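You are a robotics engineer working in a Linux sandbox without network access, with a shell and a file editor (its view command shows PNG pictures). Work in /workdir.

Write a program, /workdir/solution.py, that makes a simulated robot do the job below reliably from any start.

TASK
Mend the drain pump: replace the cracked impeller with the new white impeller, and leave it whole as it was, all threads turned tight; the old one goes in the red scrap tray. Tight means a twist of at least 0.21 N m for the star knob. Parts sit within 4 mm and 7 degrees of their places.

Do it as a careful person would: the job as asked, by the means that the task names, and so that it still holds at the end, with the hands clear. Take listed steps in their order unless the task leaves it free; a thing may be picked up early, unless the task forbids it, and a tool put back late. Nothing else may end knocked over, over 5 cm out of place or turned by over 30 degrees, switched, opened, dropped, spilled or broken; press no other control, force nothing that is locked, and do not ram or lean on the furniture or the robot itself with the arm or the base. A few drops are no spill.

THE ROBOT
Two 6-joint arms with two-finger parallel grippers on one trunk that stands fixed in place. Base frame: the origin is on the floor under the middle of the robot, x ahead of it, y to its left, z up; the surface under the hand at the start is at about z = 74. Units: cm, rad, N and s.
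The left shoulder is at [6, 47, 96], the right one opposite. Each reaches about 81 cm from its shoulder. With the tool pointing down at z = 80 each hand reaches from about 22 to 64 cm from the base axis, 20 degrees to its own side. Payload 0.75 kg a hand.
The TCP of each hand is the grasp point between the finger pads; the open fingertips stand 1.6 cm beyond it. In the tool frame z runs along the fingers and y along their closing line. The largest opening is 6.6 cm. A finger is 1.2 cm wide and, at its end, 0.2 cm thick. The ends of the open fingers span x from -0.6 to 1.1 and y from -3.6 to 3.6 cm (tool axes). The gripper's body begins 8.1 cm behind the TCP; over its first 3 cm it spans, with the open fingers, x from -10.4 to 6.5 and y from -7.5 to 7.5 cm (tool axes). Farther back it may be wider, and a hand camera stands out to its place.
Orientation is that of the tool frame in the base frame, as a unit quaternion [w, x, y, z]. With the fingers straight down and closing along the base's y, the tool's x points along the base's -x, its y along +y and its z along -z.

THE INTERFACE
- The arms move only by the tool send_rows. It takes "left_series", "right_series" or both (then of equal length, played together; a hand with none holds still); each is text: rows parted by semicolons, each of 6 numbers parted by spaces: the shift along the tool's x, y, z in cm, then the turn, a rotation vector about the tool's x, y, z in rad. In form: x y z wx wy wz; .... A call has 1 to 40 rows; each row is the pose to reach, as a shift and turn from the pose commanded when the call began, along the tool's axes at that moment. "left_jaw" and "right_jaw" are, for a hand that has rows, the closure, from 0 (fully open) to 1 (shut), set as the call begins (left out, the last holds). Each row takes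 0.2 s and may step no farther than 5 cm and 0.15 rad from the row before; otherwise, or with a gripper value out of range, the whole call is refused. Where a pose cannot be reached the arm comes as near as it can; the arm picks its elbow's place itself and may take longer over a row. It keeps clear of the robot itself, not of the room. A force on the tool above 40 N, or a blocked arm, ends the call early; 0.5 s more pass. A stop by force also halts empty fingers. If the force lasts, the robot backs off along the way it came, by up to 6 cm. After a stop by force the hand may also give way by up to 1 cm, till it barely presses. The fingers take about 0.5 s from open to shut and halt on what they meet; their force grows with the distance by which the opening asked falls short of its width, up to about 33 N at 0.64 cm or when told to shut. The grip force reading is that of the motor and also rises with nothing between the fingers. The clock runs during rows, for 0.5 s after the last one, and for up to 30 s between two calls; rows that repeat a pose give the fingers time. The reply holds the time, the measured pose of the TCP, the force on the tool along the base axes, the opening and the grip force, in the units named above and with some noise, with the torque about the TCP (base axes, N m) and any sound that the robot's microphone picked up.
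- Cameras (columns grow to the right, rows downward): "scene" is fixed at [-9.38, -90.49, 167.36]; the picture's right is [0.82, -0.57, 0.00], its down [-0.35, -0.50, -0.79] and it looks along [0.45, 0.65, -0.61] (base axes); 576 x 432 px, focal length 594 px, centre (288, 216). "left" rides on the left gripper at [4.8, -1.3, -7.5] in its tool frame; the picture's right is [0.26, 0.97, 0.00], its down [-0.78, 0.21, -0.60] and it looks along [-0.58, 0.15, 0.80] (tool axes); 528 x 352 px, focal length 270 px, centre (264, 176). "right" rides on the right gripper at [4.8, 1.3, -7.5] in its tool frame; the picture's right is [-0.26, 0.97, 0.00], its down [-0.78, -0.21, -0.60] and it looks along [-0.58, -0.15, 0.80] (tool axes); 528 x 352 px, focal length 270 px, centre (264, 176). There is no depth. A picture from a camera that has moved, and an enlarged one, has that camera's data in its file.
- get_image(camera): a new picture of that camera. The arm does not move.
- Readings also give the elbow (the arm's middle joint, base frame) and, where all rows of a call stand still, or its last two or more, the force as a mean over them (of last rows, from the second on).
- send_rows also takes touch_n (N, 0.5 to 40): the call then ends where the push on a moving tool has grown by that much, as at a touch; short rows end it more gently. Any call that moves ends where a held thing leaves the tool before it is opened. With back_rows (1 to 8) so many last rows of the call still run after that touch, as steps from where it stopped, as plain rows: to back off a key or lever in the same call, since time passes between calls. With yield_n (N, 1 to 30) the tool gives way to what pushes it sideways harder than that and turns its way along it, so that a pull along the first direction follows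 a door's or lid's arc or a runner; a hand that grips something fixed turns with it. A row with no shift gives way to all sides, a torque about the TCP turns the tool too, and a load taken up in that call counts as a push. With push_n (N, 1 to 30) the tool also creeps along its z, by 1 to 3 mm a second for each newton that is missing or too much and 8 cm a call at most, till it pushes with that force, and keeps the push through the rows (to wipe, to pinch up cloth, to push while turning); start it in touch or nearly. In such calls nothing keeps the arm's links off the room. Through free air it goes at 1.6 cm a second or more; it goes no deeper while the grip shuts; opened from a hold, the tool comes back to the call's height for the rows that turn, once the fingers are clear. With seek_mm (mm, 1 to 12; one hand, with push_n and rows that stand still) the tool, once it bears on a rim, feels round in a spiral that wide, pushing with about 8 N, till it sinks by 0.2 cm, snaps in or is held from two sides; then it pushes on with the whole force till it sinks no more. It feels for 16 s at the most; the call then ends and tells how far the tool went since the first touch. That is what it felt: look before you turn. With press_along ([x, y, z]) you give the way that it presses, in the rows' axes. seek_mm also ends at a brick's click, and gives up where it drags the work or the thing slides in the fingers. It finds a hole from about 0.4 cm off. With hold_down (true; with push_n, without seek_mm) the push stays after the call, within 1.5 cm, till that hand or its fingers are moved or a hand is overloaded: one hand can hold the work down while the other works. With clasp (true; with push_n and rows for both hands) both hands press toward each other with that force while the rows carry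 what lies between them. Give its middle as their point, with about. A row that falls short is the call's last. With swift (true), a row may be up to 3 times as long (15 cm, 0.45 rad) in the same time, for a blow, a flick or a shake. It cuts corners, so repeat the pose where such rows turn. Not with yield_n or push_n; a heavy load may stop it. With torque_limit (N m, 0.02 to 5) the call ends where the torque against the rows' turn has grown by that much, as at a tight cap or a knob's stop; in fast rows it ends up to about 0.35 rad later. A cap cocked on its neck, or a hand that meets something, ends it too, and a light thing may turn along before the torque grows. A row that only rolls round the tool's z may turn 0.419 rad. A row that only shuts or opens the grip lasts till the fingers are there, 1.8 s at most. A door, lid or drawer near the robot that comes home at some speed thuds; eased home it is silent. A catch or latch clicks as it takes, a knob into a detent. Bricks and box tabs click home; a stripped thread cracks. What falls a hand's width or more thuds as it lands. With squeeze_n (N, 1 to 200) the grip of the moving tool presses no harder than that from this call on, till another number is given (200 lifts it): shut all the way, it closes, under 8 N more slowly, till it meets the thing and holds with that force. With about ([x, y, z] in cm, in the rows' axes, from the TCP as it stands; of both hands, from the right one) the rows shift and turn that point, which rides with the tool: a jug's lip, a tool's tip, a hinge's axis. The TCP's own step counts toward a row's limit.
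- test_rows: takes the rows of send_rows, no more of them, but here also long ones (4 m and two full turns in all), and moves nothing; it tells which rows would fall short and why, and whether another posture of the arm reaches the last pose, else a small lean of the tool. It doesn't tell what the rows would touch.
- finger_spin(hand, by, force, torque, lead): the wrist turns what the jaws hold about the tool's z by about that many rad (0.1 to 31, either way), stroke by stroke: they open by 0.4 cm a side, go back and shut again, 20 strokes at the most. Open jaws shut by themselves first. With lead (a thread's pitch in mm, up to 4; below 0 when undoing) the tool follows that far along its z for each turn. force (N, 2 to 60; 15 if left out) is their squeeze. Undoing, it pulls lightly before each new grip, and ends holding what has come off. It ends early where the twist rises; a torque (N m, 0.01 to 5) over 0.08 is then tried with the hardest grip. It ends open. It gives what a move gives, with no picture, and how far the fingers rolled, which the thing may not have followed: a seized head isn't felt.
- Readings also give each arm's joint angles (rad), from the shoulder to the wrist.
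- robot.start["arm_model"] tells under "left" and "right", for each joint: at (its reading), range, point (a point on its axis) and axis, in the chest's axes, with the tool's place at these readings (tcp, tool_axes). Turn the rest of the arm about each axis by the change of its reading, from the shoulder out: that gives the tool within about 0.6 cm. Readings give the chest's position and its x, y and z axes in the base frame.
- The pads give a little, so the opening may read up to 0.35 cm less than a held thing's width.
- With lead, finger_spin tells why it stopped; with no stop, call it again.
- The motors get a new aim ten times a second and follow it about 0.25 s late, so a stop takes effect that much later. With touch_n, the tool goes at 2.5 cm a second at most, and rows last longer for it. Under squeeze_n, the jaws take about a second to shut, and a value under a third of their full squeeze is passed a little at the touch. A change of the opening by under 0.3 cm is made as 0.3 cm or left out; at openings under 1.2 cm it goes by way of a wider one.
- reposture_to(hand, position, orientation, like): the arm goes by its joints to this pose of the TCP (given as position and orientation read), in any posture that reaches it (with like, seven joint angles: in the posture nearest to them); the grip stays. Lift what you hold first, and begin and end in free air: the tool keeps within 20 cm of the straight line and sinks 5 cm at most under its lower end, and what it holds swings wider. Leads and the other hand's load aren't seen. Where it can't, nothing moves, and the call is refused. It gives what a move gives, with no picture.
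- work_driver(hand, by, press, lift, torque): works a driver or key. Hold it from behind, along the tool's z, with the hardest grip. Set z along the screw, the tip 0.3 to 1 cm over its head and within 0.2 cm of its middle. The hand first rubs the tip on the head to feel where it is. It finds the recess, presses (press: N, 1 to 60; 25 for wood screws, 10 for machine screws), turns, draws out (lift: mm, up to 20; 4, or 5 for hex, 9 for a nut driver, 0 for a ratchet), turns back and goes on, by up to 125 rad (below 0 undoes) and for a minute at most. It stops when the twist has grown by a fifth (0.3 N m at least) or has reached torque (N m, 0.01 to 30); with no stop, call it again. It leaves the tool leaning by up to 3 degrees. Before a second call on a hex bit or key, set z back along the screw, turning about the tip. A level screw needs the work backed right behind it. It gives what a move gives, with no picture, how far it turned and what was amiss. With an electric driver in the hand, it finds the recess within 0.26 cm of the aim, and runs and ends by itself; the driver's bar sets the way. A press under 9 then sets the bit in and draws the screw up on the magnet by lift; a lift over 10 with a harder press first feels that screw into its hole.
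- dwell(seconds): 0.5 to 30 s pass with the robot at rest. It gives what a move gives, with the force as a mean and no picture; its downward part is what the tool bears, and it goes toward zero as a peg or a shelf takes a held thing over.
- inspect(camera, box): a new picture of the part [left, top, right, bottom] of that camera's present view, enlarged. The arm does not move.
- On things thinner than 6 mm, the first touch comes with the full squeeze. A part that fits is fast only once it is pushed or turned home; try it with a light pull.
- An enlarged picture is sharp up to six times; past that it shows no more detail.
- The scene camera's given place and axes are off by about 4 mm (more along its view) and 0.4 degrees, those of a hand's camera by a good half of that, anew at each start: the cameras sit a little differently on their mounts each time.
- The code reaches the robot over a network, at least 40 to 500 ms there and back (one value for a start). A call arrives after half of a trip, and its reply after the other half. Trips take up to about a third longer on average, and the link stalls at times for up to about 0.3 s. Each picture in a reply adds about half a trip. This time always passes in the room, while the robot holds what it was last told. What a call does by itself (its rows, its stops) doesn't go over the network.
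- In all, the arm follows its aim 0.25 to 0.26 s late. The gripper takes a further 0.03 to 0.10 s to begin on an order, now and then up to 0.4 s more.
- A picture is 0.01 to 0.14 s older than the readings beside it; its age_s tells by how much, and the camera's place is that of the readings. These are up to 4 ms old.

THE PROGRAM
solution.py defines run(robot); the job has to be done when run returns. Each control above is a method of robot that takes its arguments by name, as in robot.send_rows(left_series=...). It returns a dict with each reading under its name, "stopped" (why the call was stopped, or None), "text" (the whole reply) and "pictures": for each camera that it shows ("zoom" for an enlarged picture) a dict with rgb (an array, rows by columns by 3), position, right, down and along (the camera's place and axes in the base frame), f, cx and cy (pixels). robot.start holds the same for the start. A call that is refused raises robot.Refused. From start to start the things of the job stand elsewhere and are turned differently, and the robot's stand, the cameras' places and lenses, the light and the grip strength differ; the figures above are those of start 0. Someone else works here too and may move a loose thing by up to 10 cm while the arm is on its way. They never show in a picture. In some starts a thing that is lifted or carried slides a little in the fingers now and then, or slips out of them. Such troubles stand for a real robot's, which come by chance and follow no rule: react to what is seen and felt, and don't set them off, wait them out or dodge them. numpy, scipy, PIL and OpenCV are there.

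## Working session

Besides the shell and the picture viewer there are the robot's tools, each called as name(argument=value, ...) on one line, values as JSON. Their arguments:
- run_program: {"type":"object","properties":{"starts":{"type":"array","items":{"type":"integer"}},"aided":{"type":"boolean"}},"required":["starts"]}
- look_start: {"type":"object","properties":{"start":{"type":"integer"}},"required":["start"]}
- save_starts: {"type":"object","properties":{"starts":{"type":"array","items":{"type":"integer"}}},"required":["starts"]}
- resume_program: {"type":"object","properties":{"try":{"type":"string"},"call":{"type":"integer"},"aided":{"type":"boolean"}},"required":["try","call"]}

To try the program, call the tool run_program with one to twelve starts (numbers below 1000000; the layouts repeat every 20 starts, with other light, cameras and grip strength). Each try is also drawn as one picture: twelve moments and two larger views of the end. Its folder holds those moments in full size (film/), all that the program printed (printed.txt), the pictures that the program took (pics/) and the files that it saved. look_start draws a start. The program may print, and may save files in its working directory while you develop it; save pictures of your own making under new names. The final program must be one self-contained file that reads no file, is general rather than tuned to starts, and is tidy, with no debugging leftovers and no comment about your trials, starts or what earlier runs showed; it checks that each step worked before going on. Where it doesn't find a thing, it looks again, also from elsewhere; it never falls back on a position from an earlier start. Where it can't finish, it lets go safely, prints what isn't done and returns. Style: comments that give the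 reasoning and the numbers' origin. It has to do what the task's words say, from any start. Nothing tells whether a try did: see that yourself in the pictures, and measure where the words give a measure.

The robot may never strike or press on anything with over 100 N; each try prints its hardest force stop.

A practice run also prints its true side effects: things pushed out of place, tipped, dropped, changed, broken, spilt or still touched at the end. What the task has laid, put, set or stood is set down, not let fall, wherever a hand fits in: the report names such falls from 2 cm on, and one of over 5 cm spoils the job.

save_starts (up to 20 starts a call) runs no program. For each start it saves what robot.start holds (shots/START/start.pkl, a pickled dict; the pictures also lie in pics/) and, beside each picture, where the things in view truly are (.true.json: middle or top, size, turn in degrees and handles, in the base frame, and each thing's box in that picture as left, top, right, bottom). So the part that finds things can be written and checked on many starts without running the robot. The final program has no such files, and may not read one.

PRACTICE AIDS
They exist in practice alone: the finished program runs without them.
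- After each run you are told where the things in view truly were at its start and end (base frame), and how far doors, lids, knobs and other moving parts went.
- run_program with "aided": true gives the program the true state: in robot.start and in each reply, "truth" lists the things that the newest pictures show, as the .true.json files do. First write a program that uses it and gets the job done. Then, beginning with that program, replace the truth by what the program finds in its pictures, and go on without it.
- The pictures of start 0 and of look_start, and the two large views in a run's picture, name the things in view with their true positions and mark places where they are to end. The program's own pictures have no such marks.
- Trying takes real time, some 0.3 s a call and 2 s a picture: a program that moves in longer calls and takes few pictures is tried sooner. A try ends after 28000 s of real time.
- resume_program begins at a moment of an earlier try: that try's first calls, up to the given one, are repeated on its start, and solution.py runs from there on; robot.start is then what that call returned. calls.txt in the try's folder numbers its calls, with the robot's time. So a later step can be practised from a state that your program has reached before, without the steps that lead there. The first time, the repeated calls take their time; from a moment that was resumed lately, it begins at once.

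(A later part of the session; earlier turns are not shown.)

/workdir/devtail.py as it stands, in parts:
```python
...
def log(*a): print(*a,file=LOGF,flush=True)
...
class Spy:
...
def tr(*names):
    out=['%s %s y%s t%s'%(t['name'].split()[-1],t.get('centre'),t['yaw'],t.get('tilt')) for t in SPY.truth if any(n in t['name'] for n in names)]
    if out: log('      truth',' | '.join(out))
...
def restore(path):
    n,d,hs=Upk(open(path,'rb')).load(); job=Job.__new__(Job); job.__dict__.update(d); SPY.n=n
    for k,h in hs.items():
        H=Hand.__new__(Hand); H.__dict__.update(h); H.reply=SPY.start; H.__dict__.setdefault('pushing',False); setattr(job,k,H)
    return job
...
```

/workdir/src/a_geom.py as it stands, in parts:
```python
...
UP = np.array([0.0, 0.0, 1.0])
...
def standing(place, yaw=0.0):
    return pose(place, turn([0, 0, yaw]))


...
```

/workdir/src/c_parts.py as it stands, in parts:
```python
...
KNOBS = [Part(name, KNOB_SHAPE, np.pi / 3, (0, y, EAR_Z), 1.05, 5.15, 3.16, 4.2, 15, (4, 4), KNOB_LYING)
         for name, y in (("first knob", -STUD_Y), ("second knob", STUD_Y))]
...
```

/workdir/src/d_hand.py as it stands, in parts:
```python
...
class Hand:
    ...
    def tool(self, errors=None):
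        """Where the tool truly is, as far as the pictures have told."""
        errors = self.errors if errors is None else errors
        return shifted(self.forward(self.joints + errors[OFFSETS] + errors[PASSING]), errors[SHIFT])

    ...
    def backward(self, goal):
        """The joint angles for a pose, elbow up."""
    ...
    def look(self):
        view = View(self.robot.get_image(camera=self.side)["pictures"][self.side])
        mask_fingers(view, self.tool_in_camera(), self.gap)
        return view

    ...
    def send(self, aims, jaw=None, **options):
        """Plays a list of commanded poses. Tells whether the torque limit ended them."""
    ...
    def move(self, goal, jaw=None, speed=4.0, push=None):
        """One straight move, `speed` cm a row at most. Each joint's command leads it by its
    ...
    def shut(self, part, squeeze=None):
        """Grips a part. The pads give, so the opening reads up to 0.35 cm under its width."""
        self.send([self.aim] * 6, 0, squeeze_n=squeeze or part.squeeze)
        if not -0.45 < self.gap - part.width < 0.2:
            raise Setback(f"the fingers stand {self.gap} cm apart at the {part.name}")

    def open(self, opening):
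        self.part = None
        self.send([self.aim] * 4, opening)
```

```bash
cd /workdir && cat devtail.py mk.sh dev.py mont.py; ls runs
```

```text
# ---- dev helpers
import pickle, time, traceback
np.set_printoptions(precision=2,suppress=True,linewidth=200)
LOGF=open('log.txt','w'); SNAP=True; VERB=True
def log(*a): print(*a,file=LOGF,flush=True)
def overlay(v,items,S=1):
    im=cv2.resize((255*(v.rgb/255.)**0.7).astype(np.uint8),None,fx=S,fy=S,interpolation=cv2.INTER_CUBIC)
    for k,(sh,w) in enumerate(items):
        P,T=v.outline(sh,w,[it for j,it in enumerate(items) if j!=k],spacing=4)
        if not len(P): continue
        sp,n=v.spots_and_normals(w,P,T); d,s=v.nearest_edges(sp,n,1)
        for u,dd,ss in zip(sp,d,s):
            col=(0,255,0) if abs(dd)<1.2 and ss>0.3 else (255,0,0)
            cv2.circle(im,tuple(np.round((u*S-0.5)*16).astype(int)),10,col,-1,cv2.LINE_AA,4)
    return im
def snap(name,v,items=()):
    if SNAP: cv2.imwrite('d%04d_%s.jpg'%(SPY.n,name.replace(' ','')),overlay(v,items)[...,::-1])
class Spy:
    def __init__(s,r):
        global SPY
        s._r=r; s.start=r.start; s.Refused=r.Refused; s.n=0; s.truth={}; SPY=s
    def __getattr__(s,k):
        f=getattr(s._r,k)
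        def g(**a):
            s.n+=1; r=f(**a)
            if r.get('truth'): s.truth=r['truth']
            r={x:y for x,y in r.items() if x!='truth'}
            std=('stops so far','time','left_','right_','chest','right joints','left joints','truth')
            extra=[l for l in r['text'].split('\n') if not l.startswith(std) and l!='taken' and 'of its own' not in l]
            if extra: log('   !!#%d'%s.n,k,{x:y for x,y in a.items() if 'series' not in x},'|'.join(extra))
            return r
        return g
def tr(*names):
    out=['%s %s y%s t%s'%(t['name'].split()[-1],t.get('centre'),t['yaw'],t.get('tilt')) for t in SPY.truth if any(n in t['name'] for n in names)]
    if out: log('      truth',' | '.join(out))
def ps(M): return '%s y%.1f t%.1f'%(M[:3,3],np.degrees(yaw_of(M)),np.degrees(tilt_of(M)))
def st(H,name):
    log('   #%d'%SPY.n,H.side[0],name,'t',H.reply['time'],H.tool()[:3,3],'gap',H.gap,'F',H.force,'M',H.reply[H.side+'_moment'],'q6 %.3f'%H.joints[5])
def after(cls,name,post):
    f=getattr(cls,name)
    def g(s,*a,**k):
        try: r=f(s,*a,**k)
        except Setback as e:
            if name in('see','see_hold') and not getattr(e,'shown',0): e.shown=1; log('   FAIL',name,e,'share %.2f'%LAST['fit'].share,LAST['fit'].count); snap('fail',LAST['view'],[(LAST['shape'],LAST['fit'].where)])
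            raise
        post(s,r,*a,**k); return r
    setattr(cls,name,g)
LAST={}
def _fit(v,r,shape,*a,**k): LAST.update(fit=r,view=v,shape=shape); LAST.setdefault('all',[]).append(r)
after(View,'fit',_fit)
def _best():
    f=max(LAST.pop('all',[LAST['fit']]),key=Fit.merit); return '%.2f/%d'%(f.share,f.count)
def _obs(H,r,view,name,shape,others=(),drift=0):
    log('   #%d'%SPY.n,H.side[0],'obs',name,r,_best(),ps(H.where(name)))
after(Hand,'observe',_obs)
after(Job,'see_mounted',lambda J,r,H,v,p: log('      mounted',p.name,r,_best(),ps(inverse(p.seat)@J.mounted[p])))
def _hold(J,r,H,v):
    t=inverse(H.tool_in_camera())@H.hold; log('   #%d'%SPY.n,'hold',H.part.name,_best(),ps(pose(axes=DOWN)@t))
after(Job,'see_hold',_hold)
def _see(J,v,H,p,*a,**k):
    b=PUMP if p in J.mounted else p; w=inverse(H.camera()); items=[(J.shape_of(b),w@H.where(b.name))]+H.load()
    if p in J.mounted: items.append((Shape([],p.shape.marks),w@J.where(H,p))) if p in KNOBS else None
    snap(p.name,v,items)
    if H.part is not None and b is PUMP: log('      over seat',ps(inverse(H.where('pump')@H.part.seat)@H.camera()@H.hold))
after(Job,'see',_see)
def _spot(J,r,H,v,p,place,radius):
    log('   #%d'%SPY.n,'spot',p.name,place,[(round(float(f.share),2),f.count) for f in LAST.pop('all',[])[-8:]],None if r is None else ps(r)); snap('spot'+p.name,v,[] if r is None else [(J.shape_of(p),inverse(H.camera())@r)])
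after(Job,'spot',_spot)
after(Job,'bare_place',lambda J,r,p,*a: log('   #%d'%SPY.n,'bare',p.name,r))
after(Job,'find_tray',lambda J,r,*a: log('   #%d'%SPY.n,'tray',J.tray))
after(Hand,'shut',lambda H,r,*a,**k: st(H,'shut'))
after(Hand,'roll',lambda H,r,a,*b,**k: st(H,'roll %.2f %s'%(a,r)) if H.gap<3.8 else None)
after(Hand,'move',lambda H,r,g,*a,**k: st(H,'push %s goal %s'%(k['push'],g[:3,3])) if k.get('push') is not None and np.any(k['push']) else None)
after(Hand,'settle',lambda H,r,g,*a,**k: log('   #%d'%SPY.n,'settled',(H.tool()-g)[:3,3]*10,'mm') if VERB else None)
PARTS={p.name:p for p in (PUMP,HOUSING,GUARD,OLD,NEW,*KNOBS)}
class Pk(pickle.Pickler):
    def persistent_id(s,o):
        if isinstance(o,Part): return o.name
        if isinstance(o,Spy): return 'robot'
class Upk(pickle.Unpickler):
    def persistent_load(s,i): return SPY if i=='robot' else PARTS[i]
def ckpt(job,name):
    d={k:v for k,v in job.__dict__.items() if k not in('left','right')}
    hs={k:{a:b for a,b in getattr(job,k).__dict__.items() if a!='reply'} for k in('left','right')}
    Pk(open('ck_%s.pkl'%name,'wb')).dump((SPY.n,d,hs)); log('CKPT',name,SPY.n)
def restore(path):
    n,d,hs=Upk(open(path,'rb')).load(); job=Job.__new__(Job); job.__dict__.update(d); SPY.n=n
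    for k,h in hs.items():
        H=Hand.__new__(Hand); H.__dict__.update(h); H.reply=SPY.start; H.__dict__.setdefault('pushing',False); setattr(job,k,H)
    return job
def devrun(robot,ck=None,first=0,last=99):
    robot=Spy(robot); job=restore('/workdir/runs/%s/ck_%d.pkl'%(ck,first)) if ck else Job(robot)
    for i,(name,step) in enumerate(job.steps()):
        if first<=i<=last:
            log('=== STEP',i,name,'cpu %.0f'%time.process_time())
            try: step()
            except Exception as e:
                log('XXXX',traceback.format_exc()); tr(''); return
            tr('motor','knob','housing','guard','impeller'); ckpt(job,i+1)
#!/bin/bash
# mk.sh 'args of devrun' [extra.py] : builds a development solution.py
cd /workdir; (cat src/[a-e]_*.py devtail.py $2; [ -z "$2" ] && echo "def run(robot): devrun(robot,$1)") > solution.py; python3 -m py_compile solution.py
import pickle, glob, json
from PIL import Image
for _f in ['a_geom','b_view','c_parts']:
    exec(open(f'/workdir/src/{_f}.py').read())
def loadpic(f):
    j=json.load(open(f.replace('.png','.json'))); j['rgb']=np.array(Image.open(f).convert('RGB')); return j
def overlay(v,items,S=2,crop=None,gamma=1.0):
    im=cv2.resize((255*(v.rgb/255.)**gamma).astype(np.uint8),None,fx=S,fy=S,interpolation=cv2.INTER_CUBIC)
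    for k,(sh,w) in enumerate(items):
        P,T=v.outline(sh,w,[it for j,it in enumerate(items) if j!=k],spacing=2.5 if S>=2 else 4)
        if not len(P): continue
        sp,n=v.spots_and_normals(w,P,T); d,s=v.nearest_edges(sp,n,1)
        for u,dd,ss in zip(sp,d,s):
            col=(0,255,0) if abs(dd)<1.2 and ss>0.3 else (255,0,0)
            cv2.circle(im,tuple(np.round((u*S-0.5)*16).astype(int)),12,col,-1,cv2.LINE_AA,4)
    if crop is not None: im=im[int(crop[1]*S):int(crop[3]*S),int(crop[0]*S):int(crop[2]*S)]
    return im
def grid(ims,cols,out='/workdir/m0.png'):
    h=max(i.shape[0] for i in ims); w=max(i.shape[1] for i in ims)
    W=np.zeros((h*((len(ims)+cols-1)//cols),w*cols,3),np.uint8)
    for j,i in enumerate(ims): W[(j//cols)*h:(j//cols)*h+i.shape[0],(j%cols)*w:(j%cols)*w+i.shape[1]]=i
    Image.fromarray(W).save(out)
def shiftsearch(v,sh,where,R=40,blur=2.0,step=1.5):
    P,T=v.outline(sh,where,spacing=5,clip=False); sp,n=v.spots_and_normals(where,P,T)
    g=np.arange(-R,R+.1,step); G=np.stack(np.meshgrid(g,g),-1).reshape(-1,2)
    sc=np.concatenate([v.agreement(sp[None]+G[i:i+500,None],n[None],blur).sum(1) for i in range(0,len(G),500)])
    d=G[np.argmax(sc)]; c=sp.mean(0)
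    a,b=unit(v.rays(c)),unit(v.rays(c+d))
    return pose(axes=turn(np.cross(a,b)))@where
def q2R(q): return Rotation.from_quat([q[1],q[2],q[3],q[0]]).as_matrix()
np.set_printoptions(precision=3,suppress=True,linewidth=160)
def bundle(G,keys,items,model,spread,widths=(4,2.5,1.5,1,1),gs=0.3,others=None,verbose=True,sched=None):
    """items: list of dicts v, where, (arg), (prior). Joint refinement of params and poses (shared through 'grp')."""
    G=dict(G); n=len(keys)
    for width in widths:
        H=np.eye(n)/gs**2; g=np.zeros(n); store={}
        for i,it in enumerate(items):
            v=it['v']; w=it['where']; arg=it.get('arg')
            mk=(lambda G_: model(G_,arg)) if arg is not None else model
            sh=mk(G); eye=inverse(w)[:3,3]; E0=sh.edges(eye)
            P,T=v.outline(sh,w,it.get('others',()))
            if len(P)<10: continue
            # which edge each point belongs to
            D=E0[:,1]-E0[:,0]; t=np.clip(((P[:,None]-E0[None,:,0])*D).sum(2)/((D*D).sum(1)+1e-12),0,1)
            dist=norm(P[:,None]-E0[None,:,0]-t[...,None]*D); idx=dist.argmin(1); t=t[np.arange(len(P)),idx]
            sp,nn=v.spots_and_normals(w,P,T); d,s=v.nearest_edges(sp,nn,width)
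            seen=carry(w,P); pull=np.c_[nn,-(nn*seen[:,:2]).sum(1)/seen[:,2]]; pull=(pull*v.focal/seen[:,2:])@w[:3,:3]
            Jp=np.c_[pull,np.cross(P,pull)]; Jg=np.zeros((len(P),n))
            for k,key in enumerate(keys):
                G2=dict(G); G2[key]+=1e-4; E1=mk(G2).edges(eye)
                if E1.shape!=E0.shape: continue
                dE=(E1-E0)/1e-4; dE[np.abs(dE).max((1,2))>50]=0
                Jg[:,k]=((dE[idx,0]*(1-t[:,None])+dE[idx,1]*t[:,None])*pull).sum(1)
            wt=s/(1+(d/(0.7*width))**2)**2/1.5**2
            grp=it.get('grp',('i',i))
            if grp not in store:
                K=np.diag(np.asarray(spread,float)**-2.); off=as_six(inverse(it.get('prior',w))@w)
                store[grp]=[K.copy(),np.zeros((6,n)),-K@off,[]]
            st=store[grp]; st[0]+=Jp.T@(Jp*wt[:,None]); st[1]+=Jp.T@(Jg*wt[:,None]); st[2]+=Jp.T@(wt*d); st[3].append(it)
            H+=Jg.T@(Jg*wt[:,None]); g+=Jg.T@(wt*d); it['share']=(s*(np.abs(d)<1.2)).mean()
        for A,B,b,_ in store.values():
            H-=B.T@np.linalg.solve(A,B); g-=B.T@np.linalg.solve(A,b)
        dg=np.linalg.solve(H,g)*1.3
        for A,B,b,its in store.values():
            st=np.linalg.solve(A,b*1.3-B@dg)
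            for it in its: it['where']=it['where']@nudge(st)
        for k,key in enumerate(keys): G[key]+=dg[k]
        if verbose: print(width,'share %.3f'%np.mean([it.get('share',0) for it in items]),'max step %.3f'%np.abs(dg).max())
    sd=np.sqrt(np.diag(np.linalg.inv(H)))
    print(', '.join(f'{k}={G[k]:.3f}'+('?' if sd[i]>0.03 else '') for i,k in enumerate(keys)))
    return G
JJ=[0,1,3,4,5,6]
def FKm(am,q):
    M=np.eye(4)
    for k,j in enumerate(JJ):
        p=np.array(am['point'][j]); R=turn(unit(np.array(am['axis'][j]))*(q[k]-am['at'][j])); M=M@pose(p-R@p,R)
    return pose([0,0,96])@M@pose(am['tcp'],Rotation.from_matrix(np.array(am['tool_axes']).T).as_matrix())
def IKm(am,T,q):
    q=np.array(q,float)
    for _ in range(8):
        T0=FKm(am,q); e=as_six(inverse(T0)@T)
        J=np.array([as_six(inverse(T0)@FKm(am,q+1e-5*np.eye(6)[k]))/1e-5 for k in range(6)]).T
        q=q+np.linalg.solve(J,e)
    return q
def plot(series,out='/workdir/m0.png',W=1400,H=170):
    ims=[]
    for name,ys in series:
        im=np.full((H,W,3),255,np.uint8); lo=min(np.min(y) for y in ys); hi=max(np.max(y) for y in ys)+1e-9
        for y,c in zip(ys,[(255,0,0),(0,0,255),(0,150,0),(0,0,0)]):
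            pts=np.c_[np.linspace(5,W-5,len(y)),H-8-(np.array(y)-lo)/(hi-lo)*(H-16)].astype(np.int32)
            cv2.polylines(im,[pts],False,c,1,cv2.LINE_AA)
            for p in pts: cv2.circle(im,tuple(int(a) for a in p),2,c,-1)
        cv2.putText(im,f'{name} [{lo:.3f},{hi:.3f}]',(5,14),0,0.5,(0,0,0)); im[-1]=0; ims.append(im)
    Image.fromarray(np.vstack(ims)).save(out)
import sys
from PIL import Image, ImageDraw
out=sys.argv[1]; cols=int(sys.argv[2]); fs=sys.argv[3:]
ims=[Image.open(f).convert('RGB') for f in fs]
w=max(i.width for i in ims); h=max(i.height for i in ims)
rows=(len(ims)+cols-1)//cols
W=Image.new('RGB',(w*cols,h*rows))
for j,i in enumerate(ims):
    ImageDraw.Draw(i).text((3,3),fs[j].split('/')[-1],fill=(255,255,0))
    W.paste(i,((j%cols)*w,(j//cols)*h))
W.save(out)
002_start19
003_start19
004_start14
004_start16
004_start19
004_start7
005_start19
005_start7
006_start7
007_start14
007_start19
008_start14
009_start14
010_start14
011_start14
012_start14
013_start14
013_start7
014_start14
015_start14
016_start14
017_start19
018_start14
019_start14
020_start14
021_start6
022_start6
023_start6
024_start6
025_start6
```

```bash
cd /workdir && cat runs/025_start6/log.txt | tail -150; ls runs/025_start6 | head -30; tail -5 runs/025_start6/calls.txt
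```

```text
   #359 r obs pump True 0.80/533 [ 33.75 -14.95  74.  ] y-0.9 t0.0
      over seat [0.03 0.01 1.82] y-90.0 t0.3
   #360 r push [-0. -0. -3.] goal [ 33.71 -15.24  81.76] t 845.0 [ 33.69 -15.27  81.94] gap 3.7 F [-1.6 -0.7  6.1] M [0.04, 0.07, -0.03] q6 -0.642
   #361 hold white impeller 0.76/320 [ 0.31 -0.   -2.12] y-179.0 t1.0
   #361 r obs pump True 0.75/603 [ 33.75 -14.96  74.  ] y-0.9 t0.0
      over seat [ 0.01 -0.02  0.26] y-89.9 t0.3
   #362 r push [ -0.  -0. -10.] goal [ 33.73 -15.26  81.98] t 848.2 [ 33.74 -15.24  81.98] gap 3.7 F [1.  0.6 8.6] M [0.03, 0.1, 0.01] q6 -0.642
   #363 r push [ -0.  -0. -20.] goal [ 33.73 -15.26  81.98] t 851.3 [ 33.69 -15.28  81.96] gap 3.7 F [ 1.3  1.1 18. ] M [0.04, -0.03, 0.04] q6 -0.642
   !!#364 send_rows {} heard: snap
   #364 r push [ -0.  -0. -30.] goal [ 33.73 -15.26  81.98] t 854.2 [ 33.71 -15.24  81.79] gap 3.7 F [ 2.8  2.9 24.9] M [0.03, 0.11, 0.02] q6 -0.641
   #368 r obs pump True 0.81/884 [ 33.74 -14.96  74.  ] y-0.9 t0.0
      mounted white impeller True 0.82/281 [-0.01 -0.07  0.26] y-89.9 t0.3
      truth motor [34.9, -15.2, 77.5] y-91.0 t0 | guard [34.7, -30.8, 75.4] y-91.0 t0 | impeller [34.9, -15.2, 80.6] y-1.0 t0 | knob [26.3, -28.0, 76.5] y24.0 t0 | impeller [53.0, 16.0, 75.4] y-90.0 t0
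CKPT 9 368
=== STEP 9 fitting the lint guard cpu 9
   #372 r obs lint guard True 0.93/473 [ 33.58 -30.74  74.03] y-0.8 t0.2
   #374 settled [-0.25  0.07  0.22] mm
   #375 r obs lint guard True 0.91/603 [ 33.57 -30.74  74.03] y-0.8 t0.3
   #378 settled [-0.2  -0.65 -0.28] mm
   #379 r shut t 887.5 [ 33.58 -30.66  76.63] gap 5.05 F [-0.9 -2.2  0.8] M [0.02, 0.0, 0.06] q6 0.571
   #380 hold lint guard 0.93/669 [-0.1  -0.03 -2.62] y0.0 t0.5
   #383 hold lint guard 0.92/671 [-0.11 -0.03 -2.6 ] y0.1 t0.5
   #383 r obs pump True 0.76/447 [ 33.75 -14.98  74.  ] y-0.9 t0.0
      over seat [-0.42  0.18  4.38] y0.3 t0.3
   #385 settled [-0.29  0.32 -0.24] mm
   #386 hold lint guard 0.93/675 [-0.11 -0.03 -2.6 ] y0.0 t0.5
   #386 r obs pump True 0.73/494 [ 33.75 -14.98  74.  ] y-0.9 t0.0
      over seat [0.   0.03 2.46] y-0.1 t0.2
   #388 settled [-0.02  0.12  0.19] mm
   #389 hold lint guard 0.96/668 [-0.11 -0.03 -2.61] y0.1 t0.5
   #389 r obs pump True 0.78/513 [ 33.75 -14.98  74.  ] y-0.9 t0.0
      over seat [-0.    0.03  0.89] y-0.1 t0.2
   #390 r push [-0. -0. -3.] goal [ 33.85 -14.97  81.9 ] t 908.3 [ 33.75 -15.11  81.87] gap 5.05 F [-1.3 -1.2  2.1] M [0.1, -0.05, 0.07] q6 0.897
   #391 hold lint guard 0.92/673 [-0.13 -0.02 -2.58] y0.1 t0.7
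   #391 r obs pump True 0.76/509 [ 33.76 -14.98  74.  ] y-0.9 t0.0
      over seat [-0.13 -0.11  0.02] y0.0 t0.3
   #395 r obs pump True 0.87/1051 [ 33.75 -14.97  74.  ] y-0.9 t0.0
      mounted lint guard True 0.94/554 [-0.08 -0.06  0.04] y-0.0 t0.3
      truth motor [34.9, -15.2, 77.5] y-91.0 t0 | guard [34.8, -15.3, 80.7] y-91.0 t0 | impeller [34.9, -15.2, 80.6] y-1.0 t0 | knob [26.3, -28.0, 76.5] y24.0 t0 | impeller [53.0, 16.0, 75.4] y-90.0 t0
CKPT 10 395
=== STEP 10 fitting the housing cpu 10
   #399 r obs housing True 0.75/526 [ 27.61 -42.93  74.12] y-0.5 t0.2
   #402 settled [-1.91 -0.19 -0.56] mm
   #403 r obs housing True 0.80/605 [ 27.6  -42.92  74.1 ] y-0.5 t0.2
   #406 settled [1.29 0.67 0.37] mm
   #407 r shut t 941.4 [ 27.74 -42.87  80.04] gap 2.71 F [ 0.6 -0.1  1.1] M [-0.16, 0.09, -0.04] q6 0.213
   #408 hold housing 0.85/576 [-0.16 -0.01 -5.97] y-0.2 t0.6
   #411 hold housing 0.85/578 [-0.14 -0.   -5.97] y-0.2 t0.4
   #411 r obs pump True 0.79/161 [ 33.75 -15.01  74.  ] y-1.0 t0.0
      over seat [-0.25  0.2   3.97] y0.5 t0.3
   #413 settled [-0.9  -0.26 -0.01] mm
   #414 hold housing 0.84/577 [-0.14 -0.   -5.97] y-0.2 t0.4
   #414 r obs pump True 0.84/157 [ 33.75 -15.01  74.  ] y-1.0 t0.0
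      over seat [-0.06 -0.06  3.7 ] y-0.1 t0.2
   #415 settled [ 0.2   0.17 -0.54] mm
   #416 hold housing 0.85/576 [-0.14 -0.01 -5.97] y-0.2 t0.5
   #416 r obs pump True 0.83/183 [ 33.75 -15.01  74.  ] y-1.0 t0.0
      over seat [0.01 0.03 2.04] y-0.0 t0.2
   #417 r push [-0. -0. -3.] goal [ 33.84 -15.    85.27] t 962.4 [ 33.75 -15.09  85.34] gap 2.71 F [-2.2 -1.  -0.4] M [0.11, -0.05, 0.04] q6 0.901
   #418 hold housing 0.84/575 [-0.13 -0.01 -5.97] y-0.2 t0.3
   #418 r obs pump True 0.84/248 [ 33.75 -15.01  74.  ] y-1.0 t0.0
      over seat [-0.08 -0.09  0.07] y0.0 t0.1
   #422 r obs pump True 0.80/775 [ 33.75 -15.01  74.  ] y-1.0 t0.0
      mounted housing True 0.78/576 [-0.04 -0.05  0.1 ] y0.1 t0.0
      truth motor [34.9, -15.2, 77.5] y-91.0 t0 | guard [34.8, -15.3, 80.7] y-91.0 t0 | housing [33.4, -15.2, 82.6] y-91.0 t0 | impeller [34.9, -15.2, 80.6] y-1.0 t0 | knob [26.3, -28.0, 76.5] y24.0 t0 | impeller [53.0, 16.0, 75.4] y-90.0 t0
CKPT 11 422
=== STEP 11 screwing on the first knob cpu 12
   #425 r obs first knob True 0.77/109 [ 25.21 -28.03  73.98] y-88.5 t0.2
   #428 settled [0.89 0.04 0.16] mm
   #429 r obs first knob True 0.75/147 [ 25.22 -28.03  73.97] y-88.4 t0.2
   #430 settled [-0.03  0.26  0.04] mm
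   #431 r shut t 989.6 [ 25.29 -27.99  79.14] gap 3.1 F [-1.4  0.1 -0.2] M [0.0, -0.03, -0.03] q6 -0.271
   #432 hold first knob 0.79/148 [-0.06 -0.   -5.22] y-150.0 t0.6
   #435 hold first knob 0.84/145 [-0.04 -0.02 -5.27] y-150.5 t0.7
   #435 r obs pump True 0.83/420 [ 33.74 -15.01  74.  ] y-1.0 t0.0
      over seat [-0.16 -0.01  4.38] y-60.3 t0.3
   #437 settled [ 0.58 -0.11  0.69] mm
   #438 hold first knob 0.81/147 [-0.04 -0.01 -5.28] y-150.4 t0.7
   #438 r obs pump True 0.85/426 [ 33.74 -15.01  74.  ] y-1.0 t0.0
      over seat [0.04 0.01 3.1 ] y-59.9 t0.0
   #440 settled [ 0.59  0.19 -0.05] mm
   #441 hold first knob 0.82/146 [-0.04 -0.   -5.28] y-150.3 t0.8
   #441 r obs pump True 0.86/459 [ 33.74 -15.01  74.  ] y-1.0 t0.0
      over seat [0.08 0.05 1.49] y-59.7 t0.1
   #444 settled [ 0.05  0.25 -0.37] mm
   #445 hold first knob 0.83/147 [-0.04 -0.01 -5.28] y-150.4 t0.7
   #445 r obs pump True 0.86/460 [ 33.74 -15.    74.  ] y-1.0 t0.0
      over seat [-0.04 -0.01  1.4 ] y-60.2 t0.0
   #446 r push [-0. -0. -3.] goal [ 33.62 -20.73  85.88] t 1015.8 [ 33.58 -20.75  85.8 ] gap 3.1 F [1.  1.7 1.2] M [-0.03, -0.04, -0.02] q6 -0.785
   #447 hold first knob 0.83/146 [-0.07 -0.02 -5.28] y-150.5 t1.3
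   #447 r obs pump True 0.85/476 [ 33.74 -15.01  74.  ] y-1.0 t0.0
      over seat [-0.02  0.01  0.59] y-59.9 t0.6
   #448 r roll 2.09 False t 1018.1 [ 33.68 -20.77  85.82] gap 3.1 F [ 0.7 -1.3 -1.4] M [-0.02, -0.08, 0.07] q6 1.293
   #451 r obs pump True 0.76/624 [ 33.72 -15.02  74.  ] y-1.4 t0.0
      mounted first knob True 0.77/180 [-0.03 -0.01  0.61] y-58.8 t0.3
   #452 settled [-0.82  0.58  0.2 ] mm
   #453 r shut t 1029.1 [ 33.51 -20.72  85.73] gap 3.14 F [-0.9 -0.8  0. ] M [0.1, -0.07, 0.01] q6 -1.826
   #454 r push [-0. -0. -3.] goal [ 33.51 -20.72  85.73] t 1031.0 [ 33.51 -20.72  85.73] gap 3.14 F [1.2 0.5 1.7] M [0.04, -0.03, 0.0] q6 -1.826
   #455 r roll 4.19 False t 1035.4 [ 33.54 -20.75  85.73] gap 3.14 F [ 1.7 -0.3  1.9] M [-0.09, 0.02, 0.1] q6 2.347
   #458 r obs pump True 0.77/631 [ 33.7  -15.04  74.  ] y-1.4 t0.0
      mounted first knob True 0.78/179 [-0.04 -0.    0.55] y-58.1 t0.4
   #459 settled [-0.23 -0.81 -0.18] mm
   #460 r shut t 1047.0 [ 33.53 -20.72  85.68] gap 3.14 F [-0.4 -0.9  0.4] M [-0.04, 0.01, -0.02] q6 -1.838
   #461 r push [-0. -0. -3.] goal [ 33.53 -20.72  85.68] t 1048.9 [ 33.53 -20.72  85.68] gap 3.14 F [-0.3 -0.1 -0.2] M [0.04, -0.04, 0.01] q6 -1.838
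   #462 r roll 4.19 False t 1055.2 [ 33.58 -20.74  85.6 ] gap 3.14 F [ 0.7 -0.5  0.1] M [0.02, 0.0, 0.09] q6 2.344
   #465 r obs pump True 0.77/635 [ 33.69 -15.05  74.  ] y-1.5 t0.0
      mounted first knob True 0.78/181 [-0.04 -0.01  0.48] y-57.6 t0.3
   #466 settled [ 0.62 -0.08  0.53] mm
   #467 r shut t 1066.6 [ 33.51 -20.78  85.63] gap 3.14 F [-0.3 -0.6  0.1] M [0.14, -0.06, -0.01] q6 -1.847
   #468 r push [-0. -0. -3.] goal [ 33.51 -20.78  85.63] t 1068.5 [ 33.51 -20.78  85.63] gap 3.14 F [-0.6 -0.6  0.5] M [0.1, -0.04, 0.0] q6 -1.847
   #469 r roll 4.19 False t 1074.8 [ 33.47 -20.78  85.5 ] gap 3.14 F [0.9 0.3 0.6] M [-0.09, -0.06, 0.11] q6 2.327
   #472 r obs pump True 0.76/635 [ 33.69 -15.05  74.  ] y-1.5 t0.0
      mounted first knob True 0.77/182 [-0.04 -0.    0.43] y-56.8 t0.3
   #473 settled [ 0.29 -0.56  0.79] mm
   #474 r shut t 1086.4 [ 33.45 -20.74  85.6 ] gap 3.14 F [-0.7 -1.9 -0.1] M [0.12, -0.04, 0.03] q6 -1.854
   #475 r push [-0. -0. -3.] goal [ 33.45 -20.74  85.6 ] t 1088.3 [ 33.45 -20.74  85.6 ] gap 3.14 F [-0.5 -0.7  0.6] M [0.02, -0.05, 0.02] q6 -1.854
   #476 r roll 4.19 False t 1091.8 [ 33.47 -20.75  85.53] gap 3.14 F [0.8 0.1 0.4] M [0.05, -0.11, 0.03] q6 2.323
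   #479 r obs pump True 0.78/635 [ 33.69 -15.04  74.  ] y-1.7 t0.0
      mounted first knob True 0.78/177 [-0.04 -0.    0.34] y-56.1 t0.3
   #482 settled [-0.19 -0.82 -0.74] mm
   #483 r shut t 1106.9 [ 33.48 -20.73  85.41] gap 3.14 F [-0.6 -0.1  0. ] M [-0.06, 0.02, -0.03] q6 -1.862
   #484 r push [-0. -0. -3.] goal [ 33.48 -20.73  85.41] t 1108.8 [ 33.43 -20.68  85.41] gap 3.14 F [ 1.3  0.4 -0.3] M [0.02, -0.05, 0.02] q6 -1.862
   #485 r roll 4.19 False t 1114.7 [ 33.5  -20.76  85.37] gap 3.14 F [-0.1 -0.5  2.2] M [-0.15, 0.01, 0.08] q6 2.309
   #488 r obs pump True 0.77/639 [ 33.67 -15.07  74.  ] y-1.9 t0.0
      mounted first knob True 0.78/181 [-0.04 -0.02  0.28] y-55.5 t0.3
   #492 settled [-1.2   0.07  0.08] mm
   #493 r shut t 1131.7 [ 33.36 -20.72  85.39] gap 3.14 F [ 1.5  0.8 -0.1] M [-0.08, 0.04, 0.02] q6 -1.876
   #494 r push [-0. -0. -3.] goal [ 33.36 -20.72  85.39] t 1133.6 [ 33.36 -20.72  85.39] gap 3.14 F [0.4 0.4 1.4] M [-0.08, 0.05, 0.0] q6 -1.876
   #495 r roll 4.19 False t 1138.7 [ 33.47 -20.94  85.39] gap 3.14 F [-0.2 -1.2  1.2] M [0.01, -0.11, 0.07] q6 2.300
   #498 r obs pump True 0.76/640 [ 33.64 -15.09  74.  ] y-2.2 t0.0
      mounted first knob True 0.79/178 [-0.04 -0.01  0.22] y-54.6 t0.3
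   #499 settled [ 0.02 -0.13  0.56] mm
   #500 r shut t 1149.7 [ 33.41 -20.75  85.37] gap 3.14 F [-0.6 -0.7 -0.5] M [0.11, -0.02, 0.01] q6 -1.885
   #501 r push [-0. -0. -3.] goal [ 33.41 -20.75  85.37] t 1151.6 [ 33.41 -20.75  85.37] gap 3.14 F [-0.4 -0.7  0.3] M [0.0, -0.04, -0.02] q6 -1.885
   #502 r roll 4.19 False t 1157.1 [ 33.42 -20.74  85.33] gap 3.14 F [ 0.8 -0.4 -0.1] M [-0.09, -0.07, 0.1] q6 2.295
   #505 r obs pump True 0.76/648 [ 33.66 -15.07  74.  ] y-2.3 t0.0
      mounted first knob True 0.79/181 [-0.04 -0.01  0.13] y-53.9 t0.3
   #506 settled [ 0.46 -0.31  0.85] mm
   #507 r shut t 1167.9 [ 33.49 -20.85  85.31] gap 3.14 F [-1.2 -0.7  0.3] M [0.08, 0.02, -0.03] q6 -1.890
   #508 r push [-0. -0. -3.] goal [ 33.49 -20.85  85.31] t 1169.8 [ 33.47 -20.84  85.31] gap 3.14 F [0.  0.2 0.3] M [0.15, -0.12, -0.01] q6 -1.890
   #509 r roll 4.19 False t 1174.5 [ 33.39 -20.72  85.23] gap 3.14 F [0.1 1.2 0.2] M [0.09, -0.02, 0.06] q6 2.290
   #512 r obs pump True 0.75/651 [ 33.62 -15.1   74.  ] y-2.0 t0.0
      mounted first knob True 0.79/181 [-0.04 -0.01  0.09] y-53.3 t0.3
   #513 settled [0.38 0.23 0.53] mm
   #514 r shut t 1185.6 [ 33.38 -20.79  85.28] gap 3.14 F [ 1.8  1.  -0.1] M [-0.16, 0.09, 0.01] q6 -1.909
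   #515 r push [-0. -0. -3.] goal [ 33.38 -20.79  85.28] t 1187.6 [ 33.41 -20.76  85.28] gap 3.14 F [0.7 0.4 2.2] M [-0.09, 0.06, -0.02] q6 -1.909
   !!#516 send_rows {'torque_limit': 0.15} stopped in row 9 (right hand): the torque grew by the amount asked; the commanded pose is now the measured one
   #517 r roll 4.19 True t 1192.4 [ 33.35 -20.81  85.24] gap 3.14 F [-1.   0.   0.3] M [-0.11, 0.05, 0.01] q6 0.499
      truth motor [34.8, -15.3, 77.5] y-92.0 t0 | guard [34.7, -15.4, 80.7] y-92.0 t0 | housing [33.4, -15.3, 82.6] y-92.0 t0 | impeller [34.8, -15.3, 80.6] y-2.0 t0 | knob [26.2, -2.4, 76.5] y24.0 t0 | knob [34.6, -21.0, 82.5] y45.0 t0 | impeller [53.0, 16.0, 75.4] y-90.0 t0
CKPT 12 517
calls.txt
ck_10.pkl
ck_11.pkl
ck_12.pkl
ck_7.pkl
ck_8.pkl
ck_9.pkl
d0276_pump.jpg
d0278_pump.jpg
d0280_pump.jpg
d0282_pump.jpg
d0283_crackedimpeller.jpg
d0289_pump.jpg
d0293_pump.jpg
d0302_crackedimpeller.jpg
d0305_crackedimpeller.jpg
d0321_pump.jpg
d0330_crackedimpeller.jpg
d0333_spotwhiteimpeller.jpg
d0335_spotwhiteimpeller.jpg
d0339_whiteimpeller.jpg
d0343_whiteimpeller.jpg
d0351_pump.jpg
d0354_pump.jpg
d0359_pump.jpg
d0361_pump.jpg
d0368_whiteimpeller.jpg
d0372_lintguard.jpg
d0375_lintguard.jpg
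d0383_pump.jpg
513 1182.7 s send_rows
514 1185.6 s send_rows
515 1187.6 s send_rows
516 1191.5 s send_rows
517 1192.4 s reposture_to
```

View /workdir/start0/pics/000_scene.png

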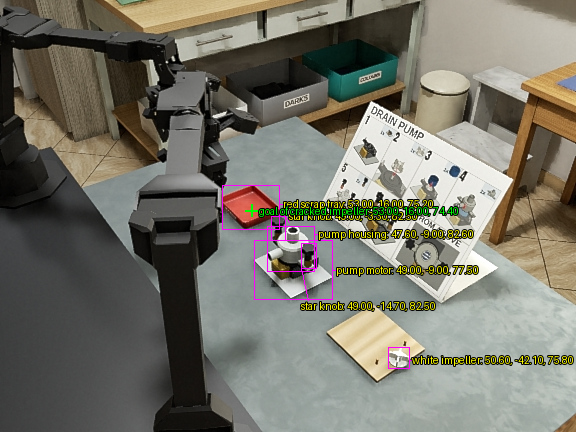

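```bash
cd /workdir && ls pics | head -30; ls runs/002_start19 runs/002_start19/pics runs/003_start19/pics | head -80; cat runs/025_start6/printed.txt | head
```

```text
runs/002_start19:
calls.txt
film
film.png
pics
printed.txt
solution.py

runs/002_start19/pics:
000_left.json
000_left.png
000_right.json
000_right.png
000_scene.json
000_scene.png
001_zoom.json
001_zoom.png
002_zoom.json
002_zoom.png
003_zoom.json
003_zoom.png
004_zoom.json
004_zoom.png
005_zoom.json
005_zoom.png
006_zoom.json
006_zoom.png
007_zoom.json
007_zoom.png

runs/003_start19/pics:
000_left.json
000_left.png
000_right.json
000_right.png
000_scene.json
000_scene.png
002_right.json
002_right.png
004_right.json
004_right.png
008_right.json
008_right.png
010_right.json
010_right.png
012_right.json
012_right.png
015_right.json
015_right.png
017_right.json
017_right.png
021_right.json
021_right.png
023_right.json
023_right.png
```

```bash
cd /workdir && python3 mont.py m0.png 3 runs/002_start19/pics/00[1-6]_zoom.png && python3 -c "
from PIL import Image; print(Image.open('m0.png').size)"
```

```text
(1728, 864)
```

View /workdir/m0.png

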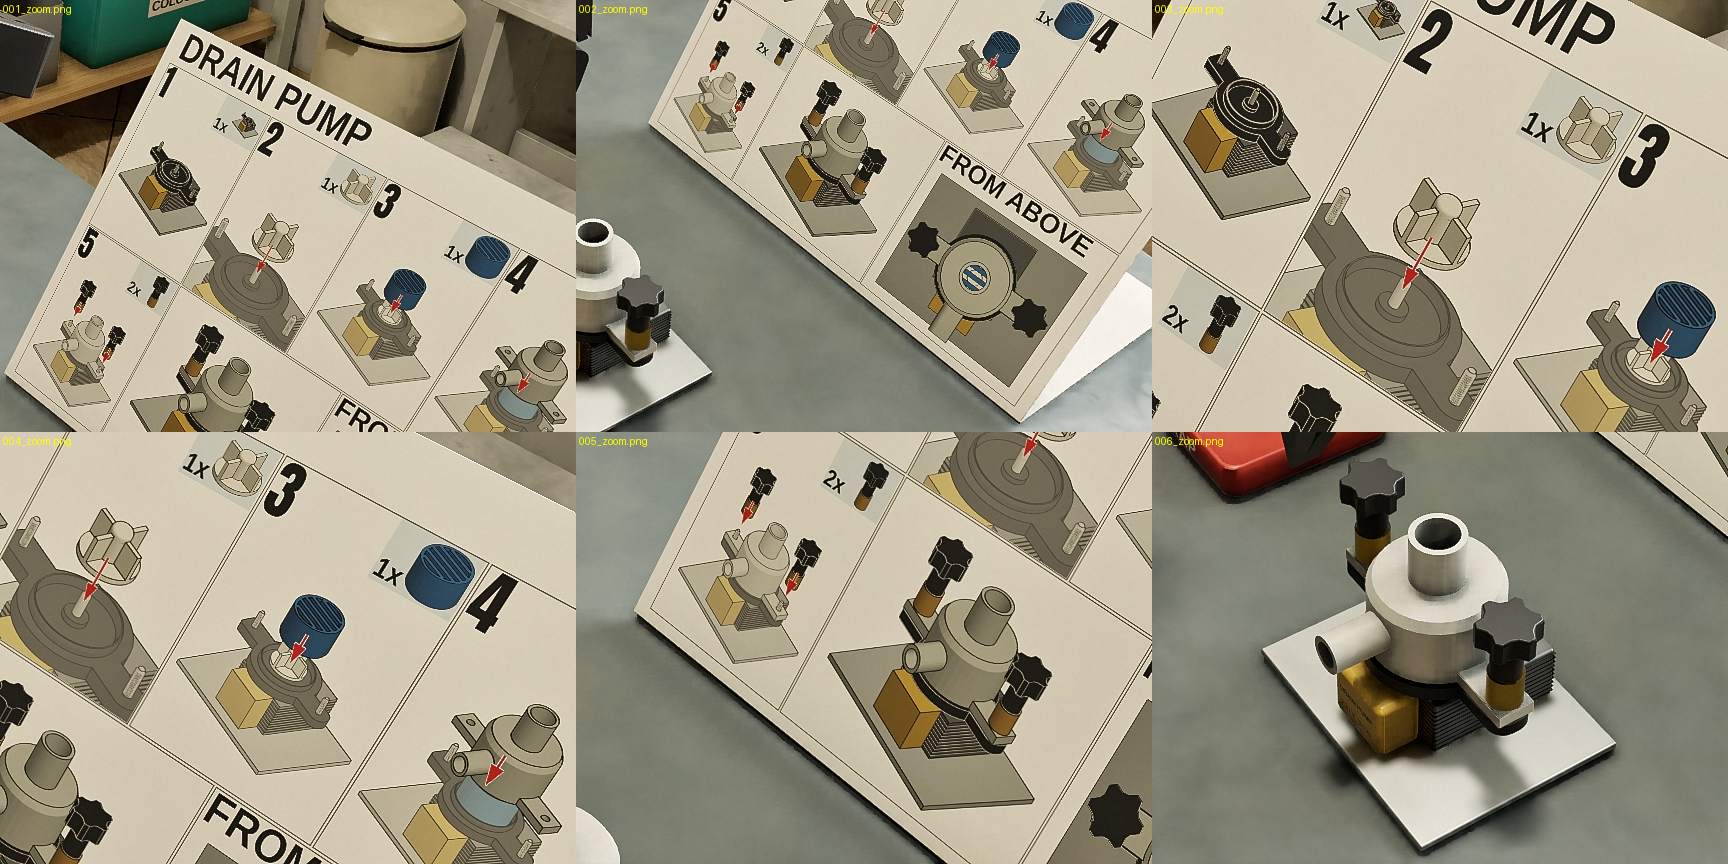

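```bash
cd /workdir && cat > exp11.py <<'EOF'
def run(robot):
    robot=Spy(robot); job=restore('/workdir/runs/025_start6/ck_12.pkl'); H=job.right; knob=KNOBS[0]
    H.shut(knob,200)
    H.move(H.tool(),push=-10*UP)
    for i in range(40):
        a=H.aim@standing([0,0,0],0.03)
        H.send([a]*4)
        log(i,'q6 %.4f'%H.joints[5],'cmd-q6 %.4f'%(H.backward(H.aim)[5]-H.joints[5]),H.reply['right_moment'],H.force,H.gap,H.reply['right_gripper_force'])
        if i%4==3: H.look(); tr('motor','knob')
        if abs(H.reply['right_moment'][2])>1.5: break
EOF
./mk.sh x exp11.py
```

```text
(no output)
```

resume_program(try="025_start6", call=517, aided=true)

```text
start 6: the program ran to its end; ended at 1261 s after 52 calls; force stops 0; side effects: dp knob1 is still touched; picture: runs/026_start6/film.png
truly, at the start (base frame, cm): pump motor middle [49.0, -9.0, 77.5], turned -90.0 degrees; pump housing middle [47.6, -9.0, 82.6], turned -90.0 degrees; white impeller middle [46.1, -36.7, 75.7], turned -78.0 degrees; star knob middle [49.0, -3.3, 82.5], turned -90.0 degrees; star knob middle [49.0, -14.7, 82.5], turned -90.0 degrees; scrap top [53.0, 16.0, 74.4], turned -90.0 degrees; red scrap tray middle [53.0, 16.0, 75.2], turned -90.0 degrees
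truly, at the end (base frame, cm): pump motor middle [34.8, -15.4, 77.5], turned -93.0 degrees; lint guard middle [34.7, -15.4, 80.7], turned -93.0 degrees; pump housing middle [33.4, -15.3, 82.6], turned -93.0 degrees; white impeller middle [34.8, -15.4, 80.6], turned -3.0 degrees; star knob middle [34.5, -21.1, 82.5], turned 17.0 degrees; cracked impeller middle [53.0, 16.0, 75.4], turned -90.0 degrees; scrap top [53.0, 16.0, 74.4], turned -90.0 degrees; spares board middle [53.0, -34.0, 75.1], turned -90.0 degrees; red scrap tray middle [53.0, 16.0, 75.2], turned -90.0 degrees; drain pump leaflet middle [77.3, -11.2, 87.3], turned -91.0 degrees
```

```bash
cd /workdir && cat runs/026_start6/log.txt
```

```text
   #518 r shut t 1194.4 [ 33.35 -20.81  85.24] gap 3.04 F [ 0.  -1.   0.6] M [0.03, 0.06, 0.01] q6 0.499
   #519 r push [ -0.  -0. -10.] goal [ 33.35 -20.81  85.24] t 1196.3 [ 33.32 -20.84  85.2 ] gap 3.04 F [ 0.7  1.5 10.7] M [-0.15, 0.1, -0.01] q6 0.499
0 q6 0.5150 cmd-q6 0.0124 [0.32, 0.08, 0.29] [0.4 0.  7.5] 3.04 31.1
1 q6 0.5500 cmd-q6 0.0074 [0.39, 0.15, 0.33] [0.7 0.3 8.2] 3.04 30.3
2 q6 0.5740 cmd-q6 0.0134 [0.43, 0.11, 0.31] [ 1.9 -0.2  6.7] 3.04 30.5
3 q6 0.5950 cmd-q6 0.0223 [-0.01, -0.04, 0.41] [ 1.2 -0.4  7.8] 3.04 30.7
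      truth motor [34.8, -15.3, 77.5] y-92.0 t0 | knob [34.6, -21.0, 82.5] y39.0 t0
4 q6 0.6270 cmd-q6 0.0203 [0.03, -0.01, 0.43] [0.2 0.8 8.2] 3.04 29.9
5 q6 0.6540 cmd-q6 0.0233 [-0.02, -0.03, 0.46] [1.5 0.8 8.5] 3.04 30.2
6 q6 0.6820 cmd-q6 0.0253 [0.03, -0.01, 0.52] [1.5 0.7 7.3] 3.04 30.5
7 q6 0.7090 cmd-q6 0.0283 [-0.01, 0.03, 0.51] [2.  1.1 7.2] 3.04 30.6
      truth motor [34.8, -15.3, 77.5] y-92.0 t0 | knob [34.5, -21.0, 82.5] y33.0 t0
8 q6 0.7450 cmd-q6 0.0222 [0.1, 0.04, 0.61] [1.4 0.4 6.9] 3.04 30.3
9 q6 0.7710 cmd-q6 0.0262 [0.12, 0.08, 0.54] [ 1.3 -0.3  7.5] 3.04 31.0
10 q6 0.7960 cmd-q6 0.0312 [0.09, 0.04, 0.56] [ 1.2 -0.4  7.7] 3.04 30.3
11 q6 0.8330 cmd-q6 0.0242 [0.01, -0.05, 0.49] [1.6 0.5 7.9] 3.07 30.5
      truth motor [34.8, -15.3, 77.5] y-92.0 t0 | knob [34.5, -21.0, 82.5] y29.0 t0
12 q6 0.8640 cmd-q6 0.0232 [0.09, -0.06, 0.5] [ 0.2 -1.5  6.4] 3.04 31.0
13 q6 0.8880 cmd-q6 0.0291 [0.04, -0.08, 0.47] [-0.7 -0.9  8.9] 3.04 30.6
14 q6 0.9350 cmd-q6 0.0121 [0.04, -0.11, 0.28] [-0.7 -0.7  5.8] 3.04 29.3
15 q6 0.9630 cmd-q6 0.0141 [-0.08, 0.12, 0.38] [ 0.3 -0.3 10.9] 3.04 29.5
      truth motor [34.8, -15.3, 77.5] y-93.0 t0 | knob [34.5, -21.0, 82.5] y28.0 t0
16 q6 0.9900 cmd-q6 0.0171 [-0.27, 0.06, 0.46] [ 0.5 -0.5 11.5] 3.0 29.4
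17 q6 1.0160 cmd-q6 0.0211 [0.09, -0.06, 0.42] [-0.8 -1.7  6.9] 3.0 28.9
18 q6 1.0420 cmd-q6 0.0251 [-0.25, 0.03, 0.36] [ 2.1  1.2 11. ] 3.0 28.2
19 q6 1.0800 cmd-q6 0.0170 [0.18, -0.11, 0.33] [-0.4  0.3  7.2] 2.94 27.2
      truth motor [34.8, -15.3, 77.5] y-93.0 t0 | knob [34.5, -21.0, 82.5] y27.0 t0
20 q6 1.1140 cmd-q6 0.0130 [-0.15, 0.1, 0.18] [-0.1  0.  11.7] 2.9 32.5
21 q6 1.1410 cmd-q6 0.0160 [-0.06, 0.11, 0.32] [-0.3  0.8 11.7] 2.9 31.7
22 q6 1.1820 cmd-q6 0.0050 [0.2, -0.02, 0.34] [-0.9  0.4  7.5] 2.87 30.6
23 q6 1.1970 cmd-q6 0.0200 [-0.17, 0.06, 0.35] [-0.6 -0.2 11. ] 2.87 30.6
      truth motor [34.8, -15.3, 77.5] y-93.0 t0 | knob [34.5, -21.0, 82.5] y27.0 t0
24 q6 1.2320 cmd-q6 0.0150 [0.1, -0.05, 0.39] [-1.   0.1  7.2] 2.84 30.3
25 q6 1.2530 cmd-q6 0.0240 [-0.25, 0.11, 0.52] [-0.4  0.3 10.9] 2.84 30.1
26 q6 1.2830 cmd-q6 0.0240 [0.06, -0.13, 0.58] [-0.3  0.   7.1] 2.84 30.0
27 q6 1.3090 cmd-q6 0.0280 [-0.25, 0.22, 0.61] [ 1.   1.3 11.1] 2.84 30.3
      truth motor [34.8, -15.3, 77.5] y-93.0 t0 | knob [34.5, -21.0, 82.5] y25.0 t0
28 q6 1.3390 cmd-q6 0.0280 [0.07, -0.1, 0.62] [-0.4  0.   6.7] 2.87 30.8
29 q6 1.3650 cmd-q6 0.0320 [0.07, -0.16, 0.67] [ 0.  -1.1  7.2] 2.87 31.0
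30 q6 1.3980 cmd-q6 0.0290 [0.12, -0.19, 0.68] [-1.8  1.4  4.2] 2.87 31.6
31 q6 1.4260 cmd-q6 0.0310 [-0.05, 0.13, 0.76] [ 0.7 -0.1 11.1] 2.87 31.4
      truth motor [34.8, -15.4, 77.5] y-93.0 t0 | knob [34.5, -21.0, 82.5] y22.0 t0
32 q6 1.4520 cmd-q6 0.0350 [0.2, -0.2, 0.68] [-1.9 -0.9  6.9] 2.87 31.6
33 q6 1.4840 cmd-q6 0.0330 [0.15, -0.12, 0.74] [-0.4 -0.4  5.5] 2.9 31.2
34 q6 1.5150 cmd-q6 0.0320 [-0.16, 0.13, 0.71] [1.  1.3 9.9] 2.9 32.3
35 q6 1.5460 cmd-q6 0.0310 [0.09, -0.2, 0.67] [-0.9 -0.1  5.5] 2.9 32.6
      truth motor [34.8, -15.4, 77.5] y-93.0 t0 | knob [34.5, -21.0, 82.5] y19.0 t0
36 q6 1.5780 cmd-q6 0.0290 [0.12, -0.2, 0.69] [-0.3  1.   4.9] 2.94 32.8
37 q6 1.6070 cmd-q6 0.0300 [-0.27, 0.18, 0.71] [0.7 2.5 9.1] 2.94 33.0
38 q6 1.6390 cmd-q6 0.0280 [0.03, -0.16, 0.67] [0.  0.7 6. ] 2.94 32.6
39 q6 1.6690 cmd-q6 0.0280 [-0.29, 0.04, 0.53] [-0.1  1.5  8.7] 2.94 32.4
      truth motor [34.8, -15.4, 77.5] y-93.0 t0 | knob [34.5, -21.1, 82.5] y17.0 t0
```

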